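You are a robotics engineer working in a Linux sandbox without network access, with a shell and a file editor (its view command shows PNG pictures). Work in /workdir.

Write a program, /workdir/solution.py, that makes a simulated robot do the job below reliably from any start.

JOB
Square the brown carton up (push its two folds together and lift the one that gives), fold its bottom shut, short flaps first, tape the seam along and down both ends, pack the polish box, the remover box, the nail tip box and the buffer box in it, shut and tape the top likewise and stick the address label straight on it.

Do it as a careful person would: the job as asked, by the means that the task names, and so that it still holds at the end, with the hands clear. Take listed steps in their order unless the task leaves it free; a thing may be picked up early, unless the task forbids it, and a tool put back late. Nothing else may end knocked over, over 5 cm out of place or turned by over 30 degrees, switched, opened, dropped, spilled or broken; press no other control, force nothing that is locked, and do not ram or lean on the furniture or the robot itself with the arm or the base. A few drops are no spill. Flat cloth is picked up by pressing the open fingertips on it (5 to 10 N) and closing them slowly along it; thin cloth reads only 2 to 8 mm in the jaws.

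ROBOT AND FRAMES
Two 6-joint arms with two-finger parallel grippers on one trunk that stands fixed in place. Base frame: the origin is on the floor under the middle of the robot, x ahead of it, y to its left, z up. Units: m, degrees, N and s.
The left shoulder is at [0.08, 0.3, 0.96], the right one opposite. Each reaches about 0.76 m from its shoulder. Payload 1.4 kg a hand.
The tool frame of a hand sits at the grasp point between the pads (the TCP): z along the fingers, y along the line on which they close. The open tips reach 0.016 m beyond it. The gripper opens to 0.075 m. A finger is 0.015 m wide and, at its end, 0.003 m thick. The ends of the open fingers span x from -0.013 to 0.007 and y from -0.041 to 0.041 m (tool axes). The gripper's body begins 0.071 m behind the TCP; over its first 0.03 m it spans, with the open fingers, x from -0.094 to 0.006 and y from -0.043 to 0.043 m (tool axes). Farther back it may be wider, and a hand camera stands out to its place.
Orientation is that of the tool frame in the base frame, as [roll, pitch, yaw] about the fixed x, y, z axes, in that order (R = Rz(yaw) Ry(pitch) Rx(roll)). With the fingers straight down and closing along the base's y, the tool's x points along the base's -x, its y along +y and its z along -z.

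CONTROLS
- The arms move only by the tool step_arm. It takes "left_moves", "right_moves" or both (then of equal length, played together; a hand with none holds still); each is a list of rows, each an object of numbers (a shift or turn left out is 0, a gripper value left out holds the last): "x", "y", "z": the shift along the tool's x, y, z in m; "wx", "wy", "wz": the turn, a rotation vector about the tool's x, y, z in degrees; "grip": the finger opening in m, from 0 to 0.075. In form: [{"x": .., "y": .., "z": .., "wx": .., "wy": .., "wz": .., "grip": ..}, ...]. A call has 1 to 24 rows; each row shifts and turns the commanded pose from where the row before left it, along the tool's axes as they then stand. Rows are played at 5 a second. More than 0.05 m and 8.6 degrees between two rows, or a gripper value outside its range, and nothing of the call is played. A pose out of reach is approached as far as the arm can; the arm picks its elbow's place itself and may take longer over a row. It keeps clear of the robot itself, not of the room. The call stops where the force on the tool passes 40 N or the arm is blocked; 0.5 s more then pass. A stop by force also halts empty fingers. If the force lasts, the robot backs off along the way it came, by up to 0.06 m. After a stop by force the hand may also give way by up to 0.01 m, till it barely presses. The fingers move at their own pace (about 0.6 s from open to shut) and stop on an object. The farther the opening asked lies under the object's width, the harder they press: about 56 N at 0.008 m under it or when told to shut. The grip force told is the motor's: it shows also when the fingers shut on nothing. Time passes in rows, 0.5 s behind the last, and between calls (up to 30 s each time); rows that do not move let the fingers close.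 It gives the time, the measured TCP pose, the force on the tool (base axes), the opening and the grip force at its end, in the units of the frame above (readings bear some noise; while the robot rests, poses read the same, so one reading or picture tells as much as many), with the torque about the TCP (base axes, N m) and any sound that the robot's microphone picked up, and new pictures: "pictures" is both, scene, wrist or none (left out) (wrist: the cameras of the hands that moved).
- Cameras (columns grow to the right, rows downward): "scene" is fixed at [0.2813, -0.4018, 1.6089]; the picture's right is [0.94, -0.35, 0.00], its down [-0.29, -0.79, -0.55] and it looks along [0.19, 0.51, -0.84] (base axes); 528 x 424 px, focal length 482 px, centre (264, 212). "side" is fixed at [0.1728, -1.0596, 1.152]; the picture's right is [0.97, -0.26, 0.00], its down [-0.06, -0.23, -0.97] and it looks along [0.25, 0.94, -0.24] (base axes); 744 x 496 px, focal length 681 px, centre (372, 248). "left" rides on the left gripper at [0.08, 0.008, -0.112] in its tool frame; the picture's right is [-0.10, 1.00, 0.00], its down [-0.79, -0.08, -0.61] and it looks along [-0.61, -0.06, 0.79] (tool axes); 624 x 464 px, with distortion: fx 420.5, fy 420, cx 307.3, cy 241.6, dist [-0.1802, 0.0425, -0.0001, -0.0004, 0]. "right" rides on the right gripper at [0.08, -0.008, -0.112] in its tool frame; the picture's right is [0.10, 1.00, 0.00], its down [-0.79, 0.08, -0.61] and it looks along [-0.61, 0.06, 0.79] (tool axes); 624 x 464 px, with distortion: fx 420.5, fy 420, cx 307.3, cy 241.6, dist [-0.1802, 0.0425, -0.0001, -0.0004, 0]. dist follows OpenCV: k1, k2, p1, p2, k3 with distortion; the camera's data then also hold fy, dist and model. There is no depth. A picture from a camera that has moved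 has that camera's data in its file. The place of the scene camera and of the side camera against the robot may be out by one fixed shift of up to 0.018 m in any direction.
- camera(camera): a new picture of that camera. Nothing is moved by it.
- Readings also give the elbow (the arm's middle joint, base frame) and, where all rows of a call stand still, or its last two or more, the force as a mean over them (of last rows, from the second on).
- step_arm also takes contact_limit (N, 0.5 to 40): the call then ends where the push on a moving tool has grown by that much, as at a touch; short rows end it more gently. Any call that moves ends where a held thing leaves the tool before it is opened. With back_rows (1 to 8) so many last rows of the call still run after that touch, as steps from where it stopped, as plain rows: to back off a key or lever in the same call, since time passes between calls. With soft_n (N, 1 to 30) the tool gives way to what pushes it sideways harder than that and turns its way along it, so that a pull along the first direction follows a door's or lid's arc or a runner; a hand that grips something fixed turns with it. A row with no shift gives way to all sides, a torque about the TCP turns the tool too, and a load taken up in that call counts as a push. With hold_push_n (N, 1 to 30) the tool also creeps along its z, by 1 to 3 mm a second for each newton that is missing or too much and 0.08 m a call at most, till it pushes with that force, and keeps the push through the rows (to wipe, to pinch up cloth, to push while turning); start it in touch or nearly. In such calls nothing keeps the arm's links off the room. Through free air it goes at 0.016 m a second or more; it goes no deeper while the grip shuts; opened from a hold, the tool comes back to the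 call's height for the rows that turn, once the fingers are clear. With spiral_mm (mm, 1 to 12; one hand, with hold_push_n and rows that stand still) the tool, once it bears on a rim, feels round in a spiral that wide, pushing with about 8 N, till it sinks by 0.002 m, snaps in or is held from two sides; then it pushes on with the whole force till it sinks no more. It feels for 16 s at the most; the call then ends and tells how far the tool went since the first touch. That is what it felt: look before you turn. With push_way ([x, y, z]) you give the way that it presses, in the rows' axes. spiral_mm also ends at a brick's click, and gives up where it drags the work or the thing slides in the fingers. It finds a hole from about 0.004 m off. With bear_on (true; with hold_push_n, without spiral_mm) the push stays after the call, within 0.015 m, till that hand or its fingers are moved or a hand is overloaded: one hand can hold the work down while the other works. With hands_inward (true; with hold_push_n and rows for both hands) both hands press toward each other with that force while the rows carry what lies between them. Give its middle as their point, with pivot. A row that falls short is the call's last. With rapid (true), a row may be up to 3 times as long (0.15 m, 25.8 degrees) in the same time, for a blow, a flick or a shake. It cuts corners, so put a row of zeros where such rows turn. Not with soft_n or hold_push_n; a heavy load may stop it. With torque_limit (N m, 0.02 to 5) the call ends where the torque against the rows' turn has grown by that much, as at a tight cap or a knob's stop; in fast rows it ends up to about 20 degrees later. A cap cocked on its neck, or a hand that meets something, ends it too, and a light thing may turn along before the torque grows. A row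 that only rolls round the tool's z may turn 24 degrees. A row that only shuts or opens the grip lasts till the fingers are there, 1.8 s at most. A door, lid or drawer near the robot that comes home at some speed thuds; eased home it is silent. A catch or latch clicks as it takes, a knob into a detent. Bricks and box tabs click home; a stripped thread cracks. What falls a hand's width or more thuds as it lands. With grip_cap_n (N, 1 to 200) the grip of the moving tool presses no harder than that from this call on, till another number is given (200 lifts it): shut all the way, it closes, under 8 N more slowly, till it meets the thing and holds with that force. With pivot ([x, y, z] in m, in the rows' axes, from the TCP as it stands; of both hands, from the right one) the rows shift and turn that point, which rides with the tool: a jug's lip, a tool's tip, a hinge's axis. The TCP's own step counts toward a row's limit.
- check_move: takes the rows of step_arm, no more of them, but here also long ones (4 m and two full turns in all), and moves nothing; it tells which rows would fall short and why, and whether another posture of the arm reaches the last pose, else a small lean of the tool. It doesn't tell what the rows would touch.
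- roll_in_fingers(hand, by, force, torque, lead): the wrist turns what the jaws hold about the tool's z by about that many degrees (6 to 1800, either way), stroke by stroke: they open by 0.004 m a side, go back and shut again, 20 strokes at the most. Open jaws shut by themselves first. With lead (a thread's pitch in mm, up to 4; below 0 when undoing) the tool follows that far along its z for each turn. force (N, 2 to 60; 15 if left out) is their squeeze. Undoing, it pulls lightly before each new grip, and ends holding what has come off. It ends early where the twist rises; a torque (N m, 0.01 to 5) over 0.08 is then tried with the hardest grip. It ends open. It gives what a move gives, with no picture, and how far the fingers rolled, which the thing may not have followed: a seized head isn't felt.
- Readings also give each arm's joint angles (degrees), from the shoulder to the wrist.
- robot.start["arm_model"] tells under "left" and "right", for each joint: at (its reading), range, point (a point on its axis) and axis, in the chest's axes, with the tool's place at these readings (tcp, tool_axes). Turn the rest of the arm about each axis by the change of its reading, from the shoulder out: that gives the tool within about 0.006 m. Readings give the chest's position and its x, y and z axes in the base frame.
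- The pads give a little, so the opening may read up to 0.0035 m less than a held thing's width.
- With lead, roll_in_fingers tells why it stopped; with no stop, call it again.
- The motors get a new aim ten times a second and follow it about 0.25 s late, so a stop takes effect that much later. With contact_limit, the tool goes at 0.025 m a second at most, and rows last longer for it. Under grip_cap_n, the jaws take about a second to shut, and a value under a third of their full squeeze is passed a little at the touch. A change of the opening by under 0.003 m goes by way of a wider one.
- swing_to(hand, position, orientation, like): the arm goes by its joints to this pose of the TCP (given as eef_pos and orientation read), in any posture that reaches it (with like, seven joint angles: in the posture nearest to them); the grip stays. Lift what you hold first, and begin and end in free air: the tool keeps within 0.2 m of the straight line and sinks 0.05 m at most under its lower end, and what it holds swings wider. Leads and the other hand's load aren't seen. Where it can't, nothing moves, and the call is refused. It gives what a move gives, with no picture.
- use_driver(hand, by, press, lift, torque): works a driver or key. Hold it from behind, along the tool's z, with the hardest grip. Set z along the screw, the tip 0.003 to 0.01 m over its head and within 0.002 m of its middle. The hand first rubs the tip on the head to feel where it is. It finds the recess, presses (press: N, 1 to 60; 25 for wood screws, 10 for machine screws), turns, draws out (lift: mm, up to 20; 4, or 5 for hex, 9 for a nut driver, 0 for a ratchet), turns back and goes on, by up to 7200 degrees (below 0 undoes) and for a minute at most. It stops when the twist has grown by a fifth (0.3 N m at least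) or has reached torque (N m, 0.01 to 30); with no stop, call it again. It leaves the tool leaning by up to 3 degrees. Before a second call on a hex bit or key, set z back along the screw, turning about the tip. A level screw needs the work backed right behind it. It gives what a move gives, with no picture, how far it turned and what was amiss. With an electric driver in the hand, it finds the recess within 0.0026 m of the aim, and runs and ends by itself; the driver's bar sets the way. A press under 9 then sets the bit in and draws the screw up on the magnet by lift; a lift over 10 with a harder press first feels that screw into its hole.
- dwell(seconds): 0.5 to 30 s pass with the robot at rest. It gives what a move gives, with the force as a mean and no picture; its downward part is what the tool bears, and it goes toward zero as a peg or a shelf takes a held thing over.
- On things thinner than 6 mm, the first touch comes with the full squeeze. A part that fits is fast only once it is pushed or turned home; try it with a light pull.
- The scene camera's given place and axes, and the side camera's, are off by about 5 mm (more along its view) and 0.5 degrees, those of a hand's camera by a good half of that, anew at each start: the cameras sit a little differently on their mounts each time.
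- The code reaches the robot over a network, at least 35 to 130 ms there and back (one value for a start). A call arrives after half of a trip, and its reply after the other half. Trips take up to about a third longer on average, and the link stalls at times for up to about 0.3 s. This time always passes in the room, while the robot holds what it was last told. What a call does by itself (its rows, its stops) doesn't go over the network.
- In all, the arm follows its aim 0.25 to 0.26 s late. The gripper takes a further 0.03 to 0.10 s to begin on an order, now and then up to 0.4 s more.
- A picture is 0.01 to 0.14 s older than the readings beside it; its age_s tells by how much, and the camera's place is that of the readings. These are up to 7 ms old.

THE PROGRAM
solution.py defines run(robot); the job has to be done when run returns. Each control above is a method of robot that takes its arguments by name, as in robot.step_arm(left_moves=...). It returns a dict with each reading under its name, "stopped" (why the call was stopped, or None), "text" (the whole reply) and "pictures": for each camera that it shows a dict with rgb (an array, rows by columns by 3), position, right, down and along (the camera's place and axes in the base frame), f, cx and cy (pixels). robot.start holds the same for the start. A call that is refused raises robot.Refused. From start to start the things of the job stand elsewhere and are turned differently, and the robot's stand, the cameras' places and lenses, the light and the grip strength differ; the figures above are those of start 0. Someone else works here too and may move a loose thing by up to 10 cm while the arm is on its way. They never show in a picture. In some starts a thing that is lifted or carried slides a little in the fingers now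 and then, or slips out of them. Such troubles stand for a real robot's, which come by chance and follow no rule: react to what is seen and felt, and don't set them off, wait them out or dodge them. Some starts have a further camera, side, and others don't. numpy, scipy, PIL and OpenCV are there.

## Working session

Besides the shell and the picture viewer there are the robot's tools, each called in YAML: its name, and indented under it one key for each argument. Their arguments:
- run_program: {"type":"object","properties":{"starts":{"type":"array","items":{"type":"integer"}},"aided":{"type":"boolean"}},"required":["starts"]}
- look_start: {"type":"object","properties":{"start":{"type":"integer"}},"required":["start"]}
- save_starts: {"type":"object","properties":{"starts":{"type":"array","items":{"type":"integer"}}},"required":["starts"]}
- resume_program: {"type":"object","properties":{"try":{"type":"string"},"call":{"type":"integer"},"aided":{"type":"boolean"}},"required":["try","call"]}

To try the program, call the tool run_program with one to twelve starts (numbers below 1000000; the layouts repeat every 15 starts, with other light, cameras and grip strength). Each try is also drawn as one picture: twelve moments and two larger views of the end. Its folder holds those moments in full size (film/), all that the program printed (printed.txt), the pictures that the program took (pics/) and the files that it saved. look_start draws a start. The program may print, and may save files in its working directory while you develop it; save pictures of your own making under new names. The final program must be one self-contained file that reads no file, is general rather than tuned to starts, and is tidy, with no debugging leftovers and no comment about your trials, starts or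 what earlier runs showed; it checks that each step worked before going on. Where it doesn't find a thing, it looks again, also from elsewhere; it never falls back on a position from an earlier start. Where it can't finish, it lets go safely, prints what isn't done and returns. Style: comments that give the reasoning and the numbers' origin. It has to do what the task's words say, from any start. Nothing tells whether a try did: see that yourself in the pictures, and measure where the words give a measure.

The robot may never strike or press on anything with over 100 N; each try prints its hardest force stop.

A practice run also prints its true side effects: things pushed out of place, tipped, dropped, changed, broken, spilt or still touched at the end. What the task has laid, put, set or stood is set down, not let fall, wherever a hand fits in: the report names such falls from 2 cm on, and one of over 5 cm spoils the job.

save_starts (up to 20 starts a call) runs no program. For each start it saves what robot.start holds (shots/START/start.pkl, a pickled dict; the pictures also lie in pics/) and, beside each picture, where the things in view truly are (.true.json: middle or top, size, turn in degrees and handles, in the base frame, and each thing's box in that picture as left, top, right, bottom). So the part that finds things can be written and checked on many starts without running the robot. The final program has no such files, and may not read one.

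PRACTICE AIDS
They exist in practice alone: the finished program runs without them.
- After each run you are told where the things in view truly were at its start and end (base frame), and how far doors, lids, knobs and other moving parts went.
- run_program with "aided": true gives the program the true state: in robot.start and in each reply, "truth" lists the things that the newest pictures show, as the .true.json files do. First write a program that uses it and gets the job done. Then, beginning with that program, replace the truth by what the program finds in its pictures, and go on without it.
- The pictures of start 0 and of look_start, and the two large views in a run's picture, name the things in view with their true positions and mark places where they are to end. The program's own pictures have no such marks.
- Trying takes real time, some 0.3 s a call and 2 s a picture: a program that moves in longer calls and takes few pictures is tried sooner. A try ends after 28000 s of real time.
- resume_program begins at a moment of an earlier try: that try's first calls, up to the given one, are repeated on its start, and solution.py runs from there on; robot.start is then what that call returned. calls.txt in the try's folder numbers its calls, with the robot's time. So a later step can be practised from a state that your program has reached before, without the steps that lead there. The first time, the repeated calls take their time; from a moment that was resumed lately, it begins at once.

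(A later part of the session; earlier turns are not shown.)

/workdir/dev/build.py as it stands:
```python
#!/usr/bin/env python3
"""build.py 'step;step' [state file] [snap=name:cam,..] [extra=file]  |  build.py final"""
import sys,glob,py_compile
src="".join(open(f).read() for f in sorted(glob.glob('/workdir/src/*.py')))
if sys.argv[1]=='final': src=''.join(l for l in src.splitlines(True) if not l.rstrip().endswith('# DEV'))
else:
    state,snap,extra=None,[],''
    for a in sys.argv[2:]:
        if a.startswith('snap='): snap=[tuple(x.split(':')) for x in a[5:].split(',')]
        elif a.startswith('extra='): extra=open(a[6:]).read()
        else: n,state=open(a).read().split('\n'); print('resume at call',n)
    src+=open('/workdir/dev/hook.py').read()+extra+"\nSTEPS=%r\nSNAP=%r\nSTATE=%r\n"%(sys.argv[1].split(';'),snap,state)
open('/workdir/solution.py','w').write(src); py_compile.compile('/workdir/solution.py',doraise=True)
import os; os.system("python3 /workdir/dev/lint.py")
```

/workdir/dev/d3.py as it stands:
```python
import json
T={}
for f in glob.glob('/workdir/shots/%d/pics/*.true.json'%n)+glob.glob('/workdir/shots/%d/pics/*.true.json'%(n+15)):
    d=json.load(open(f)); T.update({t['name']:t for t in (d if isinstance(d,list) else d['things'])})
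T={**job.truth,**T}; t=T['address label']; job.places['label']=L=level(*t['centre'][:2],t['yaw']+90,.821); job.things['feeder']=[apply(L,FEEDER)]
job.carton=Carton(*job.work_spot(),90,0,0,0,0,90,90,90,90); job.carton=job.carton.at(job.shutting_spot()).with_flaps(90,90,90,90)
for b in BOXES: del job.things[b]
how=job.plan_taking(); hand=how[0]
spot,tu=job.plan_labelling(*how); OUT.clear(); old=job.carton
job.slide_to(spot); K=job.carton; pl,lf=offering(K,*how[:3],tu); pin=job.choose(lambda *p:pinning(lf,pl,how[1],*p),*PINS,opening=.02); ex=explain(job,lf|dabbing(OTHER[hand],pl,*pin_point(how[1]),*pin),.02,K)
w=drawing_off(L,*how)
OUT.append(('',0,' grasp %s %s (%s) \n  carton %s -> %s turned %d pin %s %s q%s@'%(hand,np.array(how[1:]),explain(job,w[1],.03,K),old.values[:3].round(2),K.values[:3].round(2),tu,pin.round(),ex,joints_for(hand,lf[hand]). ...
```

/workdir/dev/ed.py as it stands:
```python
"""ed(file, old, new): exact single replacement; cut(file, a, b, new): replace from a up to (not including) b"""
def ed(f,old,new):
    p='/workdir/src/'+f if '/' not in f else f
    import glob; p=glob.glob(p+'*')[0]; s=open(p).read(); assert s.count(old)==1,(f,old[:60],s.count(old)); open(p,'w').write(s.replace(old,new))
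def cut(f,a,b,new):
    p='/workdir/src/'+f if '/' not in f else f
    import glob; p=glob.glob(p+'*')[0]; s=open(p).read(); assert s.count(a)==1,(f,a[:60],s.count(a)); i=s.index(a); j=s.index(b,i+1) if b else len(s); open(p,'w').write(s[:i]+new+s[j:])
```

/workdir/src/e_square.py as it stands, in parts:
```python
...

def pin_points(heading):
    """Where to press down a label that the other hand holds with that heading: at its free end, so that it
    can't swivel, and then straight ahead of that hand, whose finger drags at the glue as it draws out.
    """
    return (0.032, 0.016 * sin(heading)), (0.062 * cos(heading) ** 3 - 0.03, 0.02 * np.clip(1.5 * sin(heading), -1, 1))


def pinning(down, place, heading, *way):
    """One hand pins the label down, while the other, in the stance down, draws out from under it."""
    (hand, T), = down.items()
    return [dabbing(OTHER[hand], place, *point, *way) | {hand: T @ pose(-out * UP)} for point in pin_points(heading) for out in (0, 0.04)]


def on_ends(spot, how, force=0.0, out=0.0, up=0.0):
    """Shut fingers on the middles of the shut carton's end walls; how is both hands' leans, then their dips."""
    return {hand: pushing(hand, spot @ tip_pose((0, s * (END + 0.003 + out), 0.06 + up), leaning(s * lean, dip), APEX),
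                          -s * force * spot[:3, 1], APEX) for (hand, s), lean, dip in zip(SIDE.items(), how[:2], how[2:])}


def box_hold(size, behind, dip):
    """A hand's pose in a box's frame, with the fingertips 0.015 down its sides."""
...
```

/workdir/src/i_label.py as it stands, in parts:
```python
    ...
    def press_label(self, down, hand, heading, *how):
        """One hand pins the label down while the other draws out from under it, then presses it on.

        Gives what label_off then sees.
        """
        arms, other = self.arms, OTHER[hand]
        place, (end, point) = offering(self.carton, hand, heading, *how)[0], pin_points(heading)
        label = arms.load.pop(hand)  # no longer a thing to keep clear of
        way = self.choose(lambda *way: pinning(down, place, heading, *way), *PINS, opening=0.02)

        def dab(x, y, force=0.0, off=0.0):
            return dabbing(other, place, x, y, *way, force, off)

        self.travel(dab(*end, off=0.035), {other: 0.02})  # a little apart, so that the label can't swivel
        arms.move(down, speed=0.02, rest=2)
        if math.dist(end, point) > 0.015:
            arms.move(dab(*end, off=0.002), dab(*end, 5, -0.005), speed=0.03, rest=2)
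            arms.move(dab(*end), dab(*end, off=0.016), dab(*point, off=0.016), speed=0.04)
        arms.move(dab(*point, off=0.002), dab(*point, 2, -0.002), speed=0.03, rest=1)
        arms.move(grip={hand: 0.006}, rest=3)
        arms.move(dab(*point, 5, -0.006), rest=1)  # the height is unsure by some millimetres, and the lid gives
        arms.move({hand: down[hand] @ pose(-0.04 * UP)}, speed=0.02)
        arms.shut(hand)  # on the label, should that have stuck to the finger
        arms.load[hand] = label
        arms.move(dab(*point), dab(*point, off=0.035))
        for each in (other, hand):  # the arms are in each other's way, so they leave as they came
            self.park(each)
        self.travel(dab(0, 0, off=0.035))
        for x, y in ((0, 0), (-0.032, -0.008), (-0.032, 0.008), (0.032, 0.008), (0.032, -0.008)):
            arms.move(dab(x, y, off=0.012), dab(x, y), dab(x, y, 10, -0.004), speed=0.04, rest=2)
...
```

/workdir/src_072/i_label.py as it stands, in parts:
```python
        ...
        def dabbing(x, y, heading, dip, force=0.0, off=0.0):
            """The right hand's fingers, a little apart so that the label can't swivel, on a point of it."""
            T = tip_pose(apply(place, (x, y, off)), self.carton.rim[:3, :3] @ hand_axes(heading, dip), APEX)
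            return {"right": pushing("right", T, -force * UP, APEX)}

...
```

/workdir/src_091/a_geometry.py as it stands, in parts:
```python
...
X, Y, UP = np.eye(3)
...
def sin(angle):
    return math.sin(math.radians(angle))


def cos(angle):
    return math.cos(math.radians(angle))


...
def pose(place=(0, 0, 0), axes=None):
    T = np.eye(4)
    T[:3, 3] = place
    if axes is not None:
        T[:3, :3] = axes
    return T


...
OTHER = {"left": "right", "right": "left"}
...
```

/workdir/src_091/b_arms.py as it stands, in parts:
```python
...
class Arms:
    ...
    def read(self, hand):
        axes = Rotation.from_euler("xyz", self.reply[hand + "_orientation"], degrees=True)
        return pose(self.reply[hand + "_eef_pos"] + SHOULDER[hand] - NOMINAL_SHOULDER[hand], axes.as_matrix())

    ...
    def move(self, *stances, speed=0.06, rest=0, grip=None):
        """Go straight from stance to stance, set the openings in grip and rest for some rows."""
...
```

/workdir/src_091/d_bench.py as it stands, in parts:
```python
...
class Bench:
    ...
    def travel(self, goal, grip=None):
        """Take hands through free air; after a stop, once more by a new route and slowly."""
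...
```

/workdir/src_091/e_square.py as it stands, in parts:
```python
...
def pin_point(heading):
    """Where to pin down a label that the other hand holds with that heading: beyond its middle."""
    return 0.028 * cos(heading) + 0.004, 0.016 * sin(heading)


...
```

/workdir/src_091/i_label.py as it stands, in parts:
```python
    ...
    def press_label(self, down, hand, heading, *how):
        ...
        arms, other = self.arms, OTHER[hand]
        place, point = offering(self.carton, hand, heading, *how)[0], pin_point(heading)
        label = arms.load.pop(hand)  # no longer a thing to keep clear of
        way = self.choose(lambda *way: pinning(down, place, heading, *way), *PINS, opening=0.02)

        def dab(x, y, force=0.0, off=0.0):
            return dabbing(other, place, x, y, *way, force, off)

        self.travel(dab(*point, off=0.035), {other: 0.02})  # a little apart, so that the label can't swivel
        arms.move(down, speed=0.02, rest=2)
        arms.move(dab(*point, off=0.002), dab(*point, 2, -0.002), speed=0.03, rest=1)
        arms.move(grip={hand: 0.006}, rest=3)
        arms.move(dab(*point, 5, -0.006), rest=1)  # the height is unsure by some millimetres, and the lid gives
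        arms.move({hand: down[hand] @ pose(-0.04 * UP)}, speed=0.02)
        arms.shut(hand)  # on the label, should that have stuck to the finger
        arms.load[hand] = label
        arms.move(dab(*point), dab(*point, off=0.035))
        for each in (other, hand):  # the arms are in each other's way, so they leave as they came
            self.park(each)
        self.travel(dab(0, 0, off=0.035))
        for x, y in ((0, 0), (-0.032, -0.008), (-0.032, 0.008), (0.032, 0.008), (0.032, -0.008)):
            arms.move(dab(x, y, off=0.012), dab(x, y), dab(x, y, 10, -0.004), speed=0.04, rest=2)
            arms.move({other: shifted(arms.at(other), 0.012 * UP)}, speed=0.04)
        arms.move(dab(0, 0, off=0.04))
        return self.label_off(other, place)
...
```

```bash
cd /workdir; sed -n '/line_up/,$p' runs/092_start213/log.txt | grep -v "fit.*card" | cut -c1-250 | sed 's/<lay_label:[0-9]*//; s/rB90.*//' | head -50
```

```text
#567 t1212 line_up:2369 R[.363 -.271 .864] e[-3 -1 -1] F[1 0 0] w0 LAB[.353 -.245 .857] 45.0 | C[.37 -.212 .79 ] y48 p-90 r0 w88 bB90 lB90 
#568 t1217 follow:873<travel:862 L[.306 -.129 .967] e[0 -2 -3] F[0 -1 0] w75 
   fit10 label_off:2350<line_up:2371 white m0.99 0.355 -0.245 136.0 17.4 6.5 0.0s true ([0.353, -0.245, 0.857], 45.0)
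#570 t1218 line_up:2369 R[.369 -.276 .864] e[-2 -1 -1] F[-1 1 -1] w0 LAB[.359 -.249 .856] 45.0 | C[.371 -.212 .79 ] y48 p-90 r-0 w88 bB90 
#571 t1220 follow:873<travel:862 L[.305 -.133 .968] e[0 -2 -2] F[-1 2 0] w75 
   fit12 label_off:2350<line_up:2371 white m0.99 0.359 -0.250 135.8 17.5 6.3 0.0s true ([0.359, -0.249, 0.856], 45.0)
#573 t1221 line_up:2369 R[.359 -.269 .864] e[-2 -1 -1] F[0 0 0] w0 LAB[.35 -.244 .856] 46.0 | C[.37 -.212 .79 ] y48 p-90 r0 w88 bB90 lB90 
#574 t1223 follow:873<travel:862 L[.302 -.134 .966] e[-1 -2 -4] F[-1 0 -1] w75 
   fit14 label_off:2350<line_up:2371 white m0.99 0.349 -0.243 136.9 16.8 6.2 0.0s true ([0.35, -0.244, 0.856], 46.0)
   search choose:847<press_label:2388 76 46.2 cost 3.33 !! 0.8s
#576 t1225 follow:872<travel:862 L[.321 -.183 .917] e[-3 -1 -3] F[0 -1 0] w75 | C[.37 -.212 .79 ] y48 p-90 r-0 w88 bB90 
#577 t1227 follow:873<travel:862 L[.335 -.216 .881] e[-3 -2 -2] F[0 -1 0] w21 
#578 t1229 press_label:2394 R[.361 -.268 .85 ] e[-2 -1 -1] F[0 0 0] w0 LAB[.352 -.241 .847] 46.0 
#579 t1232 press_label:2396 L[.335 -.217 .846] e[1 -14 17] F[-2 7 13] w20 LAB[.353 -.241 .847] 47.0 | C[.37 -.212 .79 ] y48 p-90 r0 w88 bB90 lB90 bT90 fT90 lT90 rT90 
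#580 t1235 press_label:2397 L[.384 -.256 .861] e[-3 -3 -3] F[-3 4 0] w20 LAB[.353 -.241 .847] 47.0 | C[.37 -.213 .79 ] y48 p-90 r-0 w88 bB90 
#581 t1237 press_label:2398 L[.386 -.26 .849] e[1 -11 9] F[-2 4 6] w20 LAB[.356 -.244 .844] 45.0 | C[.374 -.215 .79 ] y47 p-90 r0 w88 bB90 lB90 
#582 t1239 press_label:2399 R[.363 -.27 .845] e[0 -2 -5] F[0 -1 0] w5 LAB[.358 -.241 .846] 42.0 | C[.378 -.214 .79 ] y47 p-90 r0 w88 bB90 lB90 
#583 t1240 press_label:2400 L[.387 -.26 .847] e[5 -17 19] F[0 2 12] w20 LAB[.358 -.241 .846] 42.0 
#584 t1242 press_label:2401 R[.336 -.298 .859] e[-1 -1 0] F[0 2 1] w5 LAB[.358 -.243 .841] 42.0 | C[.377 -.215 .79 ] y47 p-90 r0 w88 bB90 lB90 
#585 t1244 press_label:2402 R[.336 -.298 .858] e[-1 0 0] F[0 -1 -1] w0 LAB[.358 -.243 .841] 42.0 
#586 t1246 press_label:2404 L[.385 -.256 .879] e[-2 -3 -4] F[2 -2 0] w20 LAB[.358 -.243 .841] 42.0 | C[.377 -.215 .79 ] y47 p-90 r-0 w88 bB90 
#587 t1251 follow:873<travel:862 L[.38 .353 1.103] e[4 -2 -2] F[2 -1 2] w20 
#588 t1252 follow:873<travel:862 L[.38 .353 1.103] e[4 -2 -2] F[1 1 1] w20 
#589 t1257 follow:873<travel:862 R[.366 -.35 1.104] e[-2 1 -2] F[-1 -1 -1] w0 | C[.377 -.215 .79 ] y47 p-90 r-0 w88 bT90 fT90 lT90 rT90 
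#590 t1263 follow:873<travel:862 L[.346 -.249 .881] e[-6 -1 -2] F[-1 3 0] w20 | C[.377 -.215 .79 ] y47 p-90 r0 w88 bB90 lB90 bT90 fT90 lT90 rT90 
#591 t1264 follow:873<travel:862 L[.346 -.249 .881] e[-6 -2 -2] F[-1 1 0] w20 
#592 t1265 travel:867<press_label:2407 L[.352 -.249 .882] e[1 -1 -1] F[1 -2 0] w20 LAB[.358 -.243 .841] 42.0 
#593 t1268 press_label:2409 L[.353 -.248 .845] e[12 -22 29] F[-2 5 15] w20 LAB[.358 -.243 .841] 42.0 
#594 t1270 press_label:2410 L[.357 -.248 .856] e[4 0 -1] F[-1 1 -1] w20 LAB[.358 -.243 .841] 42.0 
#595 t1273 press_label:2409 L[.381 -.263 .845] e[11 -21 29] F[-2 4 18] w20 LAB[.358 -.243 .841] 42.0 | C[.377 -.215 .79 ] y47 p-90 r0 w88 bB90 lB90 
#596 t1275 press_label:2410 L[.383 -.263 .854] e[2 0 -3] F[2 -3 0] w20 LAB[.358 -.243 .841] 42.0 
#597 t1278 press_label:2409 L[.371 -.274 .845] e[12 -21 30] F[-1 4 16] w20 LAB[.358 -.243 .841] 42.0 
#598 t1280 press_label:2410 L[.377 -.279 .873] e[4 -1 0] F[-2 2 0] w20 LAB[.358 -.243 .841] 42.0 
#599 t1284 press_label:2409 L[.325 -.232 .845] e[12 -22 28] F[-2 6 16] w20 LAB[.358 -.243 .841] 42.0 | C[.377 -.215 .79 ] y47 p-90 r-0 w88 bB90 lB90 
#600 t1285 press_label:2410 L[.328 -.231 .855] e[3 0 -2] F[-2 2 0] w20 LAB[.358 -.243 .841] 42.0 | C[.377 -.215 .79 ] y47 p-90 r0 w88 bB90 lB90 
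#601 t1288 press_label:2409 L[.335 -.22 .845] e[12 -22 27] F[-1 5 16] w20 LAB[.358 -.243 .841] 42.0 | C[.377 -.215 .79 ] y47 p-90 r-0 w88 bB90 lB90 
#602 t1290 press_label:2410 L[.337 -.219 .855] e[2 1 -2] F[2 -3 1] w20 LAB[.358 -.243 .841] 42.0 
#603 t1291 press_label:2411 L[.354 -.247 .888] e[3 0 0] F[-2 4 -1] w20 LAB[.358 -.243 .841] 42.0 | C[.377 -.215 .79 ] y47 p-90 r0 w88 bB90 lB90 bT90 fT90 lT90 rT90 
#604 t1293 follow:872<travel:862 L[.341 -.203 .918] e[4 1 -2] F[2 -3 1] w20 
#605 t1295 follow:873<travel:862 L[.314 -.132 .966] e[4 -1 -2] F[2 -2 0] w75 
   fit16 label_off:2350<press_label:2412 white m1.00 0.358 -0.247 131.2 0.0s true ([0.358, -0.243, 0.841], 42.0)
TROUBLE stick_label:2430 the label is not seen straight on the carton
Traceback (most recent call last):
  File "solution.py", line 2575, in run
    log("== %s (call %d)" % (step, SPY.n)); exec(step if "(" in step else "job.%s()" % step, globals() | dict(job=job))
                                            ~~~~^^^^^^^^^^^^^^^^^^^^^^^^^^^^^^^^^^^^^^^^^^^^^^^^^^^^^^^^^^^^^^^^^^^^^^^
  File "<string>", line 1, in <module>
  File "solution.py", line 2430, in stick_label
    raise Trouble("the label is not seen straight on the carton")
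<run_path>.Trouble: the label is not seen straight on the carton
```

```bash
cd /workdir; cat > /tmp/e.py <<'E'
exec(open('/workdir/dev/ed.py').read())
cut('i_','''        if math.dist(end, point) > 0.015:''','''        arms.move({hand: down[hand] @ pose(-0.04''','''        arms.move(dab(*end, off=0.002), dab(*end, 2, -0.002), speed=0.03, rest=1)
        arms.move(grip={hand: 0.006}, rest=3)
        arms.move(dab(*end, 5, -0.006), rest=1)  # the height is unsure by some millimetres, and the lid gives
        if math.dist(end, point) > 0.015:
            arms.move(dab(*end), dab(*end, off=0.016), dab(*point, off=0.016), speed=0.04)
            arms.move(dab(*point, off=0.002), dab(*point, 5, -0.006), speed=0.03, rest=1)
''')
E
python3 /tmp/e.py; python3 dev/build.py 'stick_label' runs/091_start213/state_jobtape_seam.txt snap=press_label:right
```

```text
resume at call 504
```

resume_program:
  try: "091_start213"
  call: 504
  aided: true

```text
start 213: the program ran to its end; ended at 1299 s after 123 calls; force stops 0; side effects: none; picture: runs/093_start213/film.png
truly, at the start (base frame, m): brown carton middle [0.328, -0.053, 0.742], turned -78.0 degrees; polish box middle [0.563, 0.154, 0.763], turned 85.0 degrees; brown carton inside top [0.287, -0.062, 0.818], turned -78.0 degrees; remover box middle [0.48, 0.161, 0.765], turned 85.0 degrees; nail tip box middle [0.573, 0.277, 0.757], turned 85.0 degrees; buffer box middle [0.49, 0.283, 0.759], turned 85.0 degrees; address label middle [0.377, 0.245, 0.821], turned 85.0 degrees; label feeder middle [0.339, 0.248, 0.783], turned 85.0 degrees; brown carton left bottom flap middle [0.241, -0.041, 0.748], turned to 0.0 degrees (shut 90.0, open 0.0); brown carton left wall middle [0.322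, -0.023, 0.748], turned to 2.0 degrees (shut 90.0, open 0.0); brown carton front bottom flap middle [0.244, -0.071, 0.742], turned to 0.0 degrees (shut 90.0, open 0.0); green work board middle [0.443, 0.219, 0.743], turned 85.0 degrees; brown carton left top flap middle [0.402, -0.006, 0.748], turned to 0.0 degrees (shut 90.0, open 0.0); brown carton front top flap middle [0.413, -0.035, 0.742], turned to 0.0 degrees (shut 90.0, open 0.0); brown carton back bottom flap middle [0.276, -0.218, 0.751], turned to 0.0 degrees (shut 90.0, open 0.0); brown carton back wall middle [0.36, -0.199, 0.751], turned to 178.0 degrees (shut 90.0, open 0.0)
truly, at the end (base frame, m): brown carton middle [0.422, -0.154, 0.79], turned -43.0 degrees; brown carton inside top [0.37, -0.21, 0.748], turned -43.0 degrees; address label middle [0.355, -0.242, 0.84], turned 47.0 degrees; brown carton left top flap middle [0.322, -0.165, 0.834], turned to 89.7 degrees (shut 90.0, open 0.0); brown carton front top flap middle [0.396, -0.182, 0.838], turned to 90.0 degrees (shut 90.0, open 0.0); brown carton back top flap middle [0.348, -0.243, 0.838], turned to 90.1 degrees (shut 90.0, open 0.0); brown carton left wall middle [0.293, -0.14, 0.79], turned to 87.5 degrees (shut 90.0, open 0.0); brown carton right top flap middle [0.421, -0.26, 0.834], turned to 89.7 degrees (shut 90.0, open 0.0); brown carton back wall middle [0.322, -0.271, 0.79], turned to 92.5 degrees (shut 90.0, open 0.0); brown carton right wall middle [0.451, -0.285, 0.79], turned to 87.5 degrees (shut 90.0, open 0.0); red tape gun middle [0.329, -0.443, 0.775], turned 2.0 degrees; leaflet middle [0.636, -0.243, 0.873], turned -90.0 degrees; brown work board middle [0.337, -0.45, 0.743], turned -88.0 degrees; label feeder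 middle [0.339, 0.248, 0.783], turned 85.0 degrees; green work board middle [0.443, 0.219, 0.743], turned 85.0 degrees
truly, parts that move: brown carton left bottom flap turns from 90 (shut) to 0 (open) degrees: 0 at the start, 0 to 0 on the way, 0 at the end; brown carton left wall turns from 90 (shut) to 0 (open) degrees: 2 at the start, 2 to 87.6 on the way, 87.5 at the end; brown carton front bottom flap turns from 90 (shut) to 0 (open) degrees: 0 at the start, 0 to 0 on the way, 0 at the end; brown carton left top flap turns from 90 (shut) to 0 (open) degrees: 0 at the start, 0 to 90 on the way, 89.7 at the end; brown carton front top flap turns from 90 (shut) to 0 (open) degrees: 0 at the start, 0 to 90.1 on the way, 90 at the end; brown carton back bottom flap turns from 90 (shut) to 0 (open) degrees: 0 at the start, 0 to 90 on the way, 90 at the end; brown carton back wall turns from 90 (shut) to 0 (open) degrees: 178 at the start, 92.4 to 178 on the way, 92.5 at the end; brown carton right top flap turns from 90 (shut) to 0 (open) degrees: 90 at the start, 89.7 to 90 on the way, 89.7 at the end
C[ 0.372 -0.212  0.79 ] y47 p-90 r0 w88 bT90 fT90 lT90 rT90
```

```bash
cd /workdir; sed -n '/line_up/,$p' runs/093_start213/log.txt | grep -v "fit.*card" | cut -c1-250 | sed 's/<lay_label:[0-9]*//; s/w88.*//' | head -24;  ls runs/093_start213/pics | grep right.png | head -30 | tr '\n' ' '; cat dev/m.py
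```

```text
#567 t1216 line_up:2369 R[.363 -.269 .864] e[-3 0 -1] F[-1 1 1] w0 LAB[.353 -.244 .857] 46.0 
#568 t1220 follow:873<travel:862 L[.306 -.129 .969] e[-1 -2 -1] F[-1 0 0] w75 
   fit10 label_off:2350<line_up:2371 white m0.99 0.355 -0.243 136.5 16.9 6.3 0.0s true ([0.353, -0.244, 0.857], 46.0)
#570 t1222 line_up:2369 R[.368 -.275 .864] e[-2 0 -1] F[0 1 1] w0 LAB[.358 -.248 .857] 45.0 
#571 t1223 follow:873<travel:862 L[.302 -.133 .968] e[-1 -3 -3] F[-2 3 -1] w75 
   fit12 label_off:2350<line_up:2371 white m0.99 0.357 -0.248 136.0 16.8 6.1 0.0s true ([0.358, -0.248, 0.857], 45.0)
#573 t1225 line_up:2369 R[.36 -.269 .863] e[-2 1 -2] F[0 0 -1] w0 LAB[.349 -.243 .856] 45.0 
#574 t1226 follow:873<travel:862 L[.305 -.133 .968] e[-1 -2 -2] F[0 -1 0] w75 
   fit14 label_off:2350<line_up:2371 white m0.99 0.352 -0.241 136.3 16.3 5.5 0.0s true ([0.349, -0.243, 0.856], 45.0)
   search choose:847<press_label:2388 77.1 46.3 cost 2.98 !! 1.0s
#576 t1229 follow:872<travel:862 L[.323 -.182 .918] e[-3 -1 -3] F[-2 2 0] w75 
#577 t1231 follow:873<travel:862 L[.338 -.213 .881] e[-3 -2 -2] F[0 0 0] w20 
#578 t1233 press_label:2394 R[.364 -.267 .849] e[-2 0 -2] F[0 0 0] w0 LAB[.354 -.24 .847] 47.0 
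#580 t1235 press_label:2395 L[.338 -.215 .848] e[-1 -7 7] F[-2 4 7] w21 LAB[.354 -.24 .847] 47.0 | C[.371 -.211 .79 ] y47 p-90 r0 
#582 t1236 press_label:2396 R[.364 -.266 .849] e[-1 0 -3] F[0 0 0] w6 LAB[.354 -.24 .847] 47.0 | C[.371 -.211 .79 ] y47 p-90 r-0 
#584 t1238 press_label:2397 L[.337 -.215 .846] e[1 -14 17] F[-4 7 15] w20 LAB[.354 -.24 .847] 47.0 | C[.371 -.212 .79 ] y47 p-90 r0 
#586 t1241 press_label:2399 L[.386 -.253 .862] e[-3 -2 -2] F[-3 5 0] w20 LAB[.355 -.24 .846] 46.0 
#588 t1244 press_label:2400 L[.385 -.254 .846] e[1 -13 19] F[-1 4 14] w21 LAB[.356 -.24 .848] 48.0 | C[.372 -.212 .79 ] y47 p-90 r0 
#590 t1247 press_label:2401 R[.338 -.296 .856] e[-1 0 -2] F[0 0 -2] w6 LAB[.356 -.241 .847] 47.0 | C[.372 -.212 .79 ] y47 p-90 r0 
#592 t1248 press_label:2402 R[.338 -.296 .856] e[-1 0 -2] F[1 0 0] w0 LAB[.356 -.242 .847] 47.0 | C[.372 -.212 .79 ] y47 p-90 r0 
#594 t1250 press_label:2404 L[.386 -.251 .877] e[-3 -1 -6] F[-1 1 0] w20 LAB[.355 -.241 .841] 47.0 
#596 t1255 follow:873<travel:862 L[.377 .354 1.104] e[2 -1 -1] F[2 0 2] w20 
#597 t1256 follow:873<travel:862 L[.377 .354 1.104] e[2 -1 -1] F[1 0 1] w20 
#598 t1261 follow:873<travel:862 R[.367 -.349 1.104] e[-1 1 -3] F[0 0 1] w0 
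560_right.png 571_right.png 575_right.png 585_right.png 591_right.png 597_right.png 603_right.png 610_right.png 635_right.png 637_right.png 639_right.png 641_right.png 643_right.png 645_right.png 647_right.png 649_right.png 651_right.png 659_right.png 661_right.png 663_right.png 665_right.png 667_right.png 669_right.png 671_right.png 673_right.png 675_right.png 677_right.png 679_right.png 681_right.png import sys,glob
from PIL import Image, ImageDraw
"""m.py RUN_startN cols width n1 n2 ... -> v/a.png"""
run,cols,w=sys.argv[1],int(sys.argv[2]),int(sys.argv[3]); h=w*464//624
fs=[glob.glob('runs/%s/pics/%03d_*.png'%(run,int(n)))[0] if n.isdigit() else n for n in sys.argv[4:]]
im=Image.new('RGB',(cols*w,-(-len(fs)//cols)*h))
for i,f in enumerate(fs):
    a=Image.open(f).convert('RGB').resize((w,h),Image.LANCZOS); ImageDraw.Draw(a).text((3,3),f.split('/')[1][4:]+' '+f.split('/')[-1],fill=(255,255,0)); im.paste(a,(i%cols*w,i//cols*h))
im.save('v/a.png')
```

```bash
cd /workdir; python3 dev/m.py 093_start213 3 520 635 639 641 643 645 647 649 651 659
```

```text
(no output)
```

View /workdir/v/a.png

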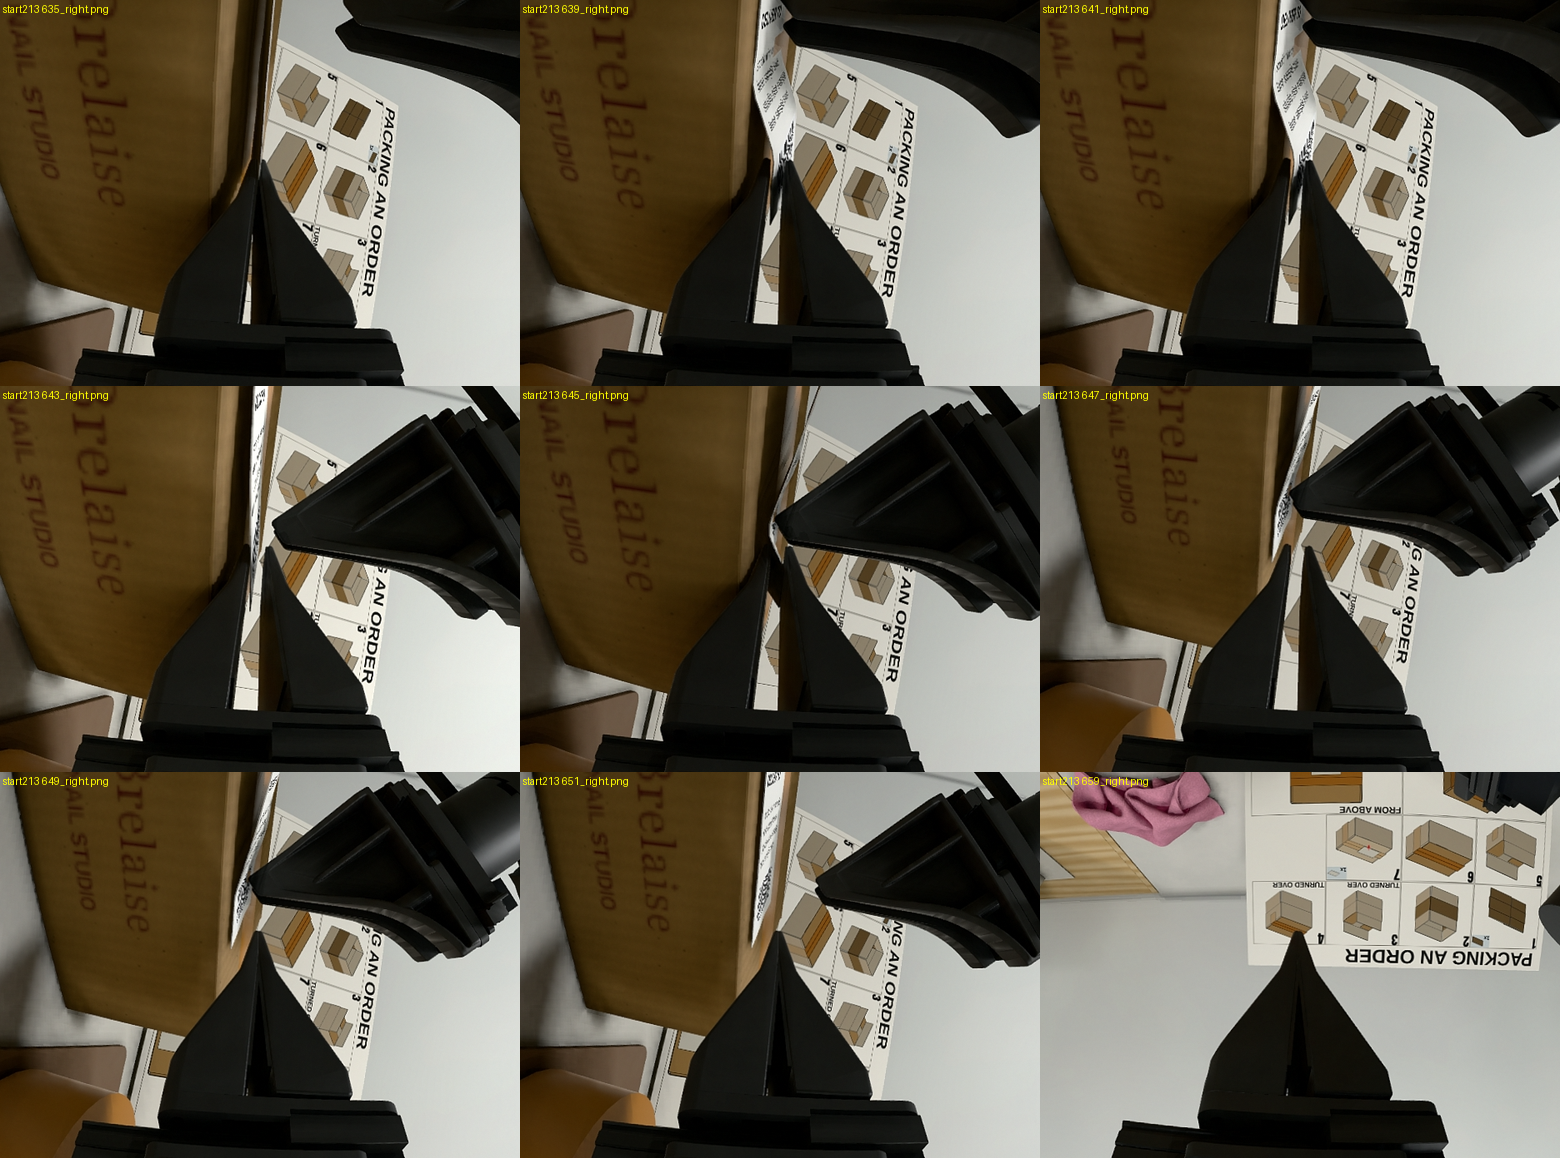

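```bash
cd /workdir; cat > /tmp/e.py <<'E'
exec(open('/workdir/dev/ed.py').read())
cut('e_','''def pin_points(heading):''','''def on_ends(''','''def pin_points(heading):
    """Where to pin down a label that the other hand holds with that heading.

    While clamped, it only bends down at its free end. A finger that draws out to the side would swivel
    it about that end, so it is then pinned anew, straight ahead of that finger.
    """
    end = 0.032, 0.016 * sin(heading)
    if abs(heading) < 35:
        return [end]
    return [end, (0.03 * abs(cos(heading) / sin(heading)) - 0.031, math.copysign(0.02, heading))]


def pinning(down, place, heading, *way):
    """One hand pins the label down, while the other, in the stance down, draws out from under it."""
    (hand, T), = down.items()
    pins = [dabbing(OTHER[hand], place, *point, *way) for point in pin_points(heading)]
    return [pin | down for pin in pins] + [pins[-1] | {hand: T @ pose(-0.04 * UP)}]


''')
ed('i_','''place, (end, point) = offering''','''place, (point, *next_points) = offering''')
cut('i_','''        self.travel(dab(*end, off=0.035)''','''        arms.move({hand: down[hand] @ pose(-0.04''','''        self.travel(dab(*point, off=0.035), {other: 0.02})  # a little apart, so that the label can't swivel
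        arms.move(down, speed=0.02, rest=2)
        arms.move(dab(*point, off=0.002), dab(*point, 2, -0.002), speed=0.03, rest=1)
        arms.move(grip={hand: 0.006}, rest=3)
        for ahead in next_points:
            arms.move(dab(*point), dab(*point, off=0.016), dab(*ahead, off=0.016), dab(*ahead, off=0.002), speed=0.04)
            point = ahead
        arms.move(dab(*point, 5, -0.006), speed=0.04, rest=1)  # the height is unsure by some millimetres, and the lid gives
''')
ed('/workdir/dev/d3.py','*pin_point(how[1])','*pin_points(how[1])[-1]')
E
python3 /tmp/e.py; dev/all.sh; sed -n '/def press_label/,/def lay_label/p' src/i_label.py
```

```text
    def press_label(self, down, hand, heading, *how):
        """One hand pins the label down while the other draws out from under it, then presses it on.

        Gives what label_off then sees.
        """
        arms, other = self.arms, OTHER[hand]
        place, (point, *next_points) = offering(self.carton, hand, heading, *how)[0], pin_points(heading)
        label = arms.load.pop(hand)  # no longer a thing to keep clear of
        way = self.choose(lambda *way: pinning(down, place, heading, *way), *PINS, opening=0.02)

        def dab(x, y, force=0.0, off=0.0):
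            return dabbing(other, place, x, y, *way, force, off)

        self.travel(dab(*point, off=0.035), {other: 0.02})  # a little apart, so that the label can't swivel
        arms.move(down, speed=0.02, rest=2)
        arms.move(dab(*point, off=0.002), dab(*point, 2, -0.002), speed=0.03, rest=1)
        arms.move(grip={hand: 0.006}, rest=3)
        for ahead in next_points:
            arms.move(dab(*point), dab(*point, off=0.016), dab(*ahead, off=0.016), dab(*ahead, off=0.002), speed=0.04)
            point = ahead
        arms.move(dab(*point, 5, -0.006), speed=0.04, rest=1)  # the height is unsure by some millimetres, and the lid gives
        arms.move({hand: down[hand] @ pose(-0.04 * UP)}, speed=0.02)
        arms.shut(hand)  # on the label, should that have stuck to the finger
        arms.load[hand] = label
        arms.move(dab(*point), dab(*point, off=0.035))
        for each in (other, hand):  # the arms are in each other's way, so they leave as they came
            self.park(each)
        self.travel(dab(0, 0, off=0.035))
        for x, y in ((0, 0), (-0.032, -0.008), (-0.032, 0.008), (0.032, 0.008), (0.032, -0.008)):
            arms.move(dab(x, y, off=0.012), dab(x, y), dab(x, y, 10, -0.004), speed=0.04, rest=2)
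            arms.move({other: shifted(arms.at(other), 0.012 * UP)}, speed=0.04)
        arms.move(dab(0, 0, off=0.04))
        return self.label_off(other, place)

    def lay_label(self, hand, *how):
```

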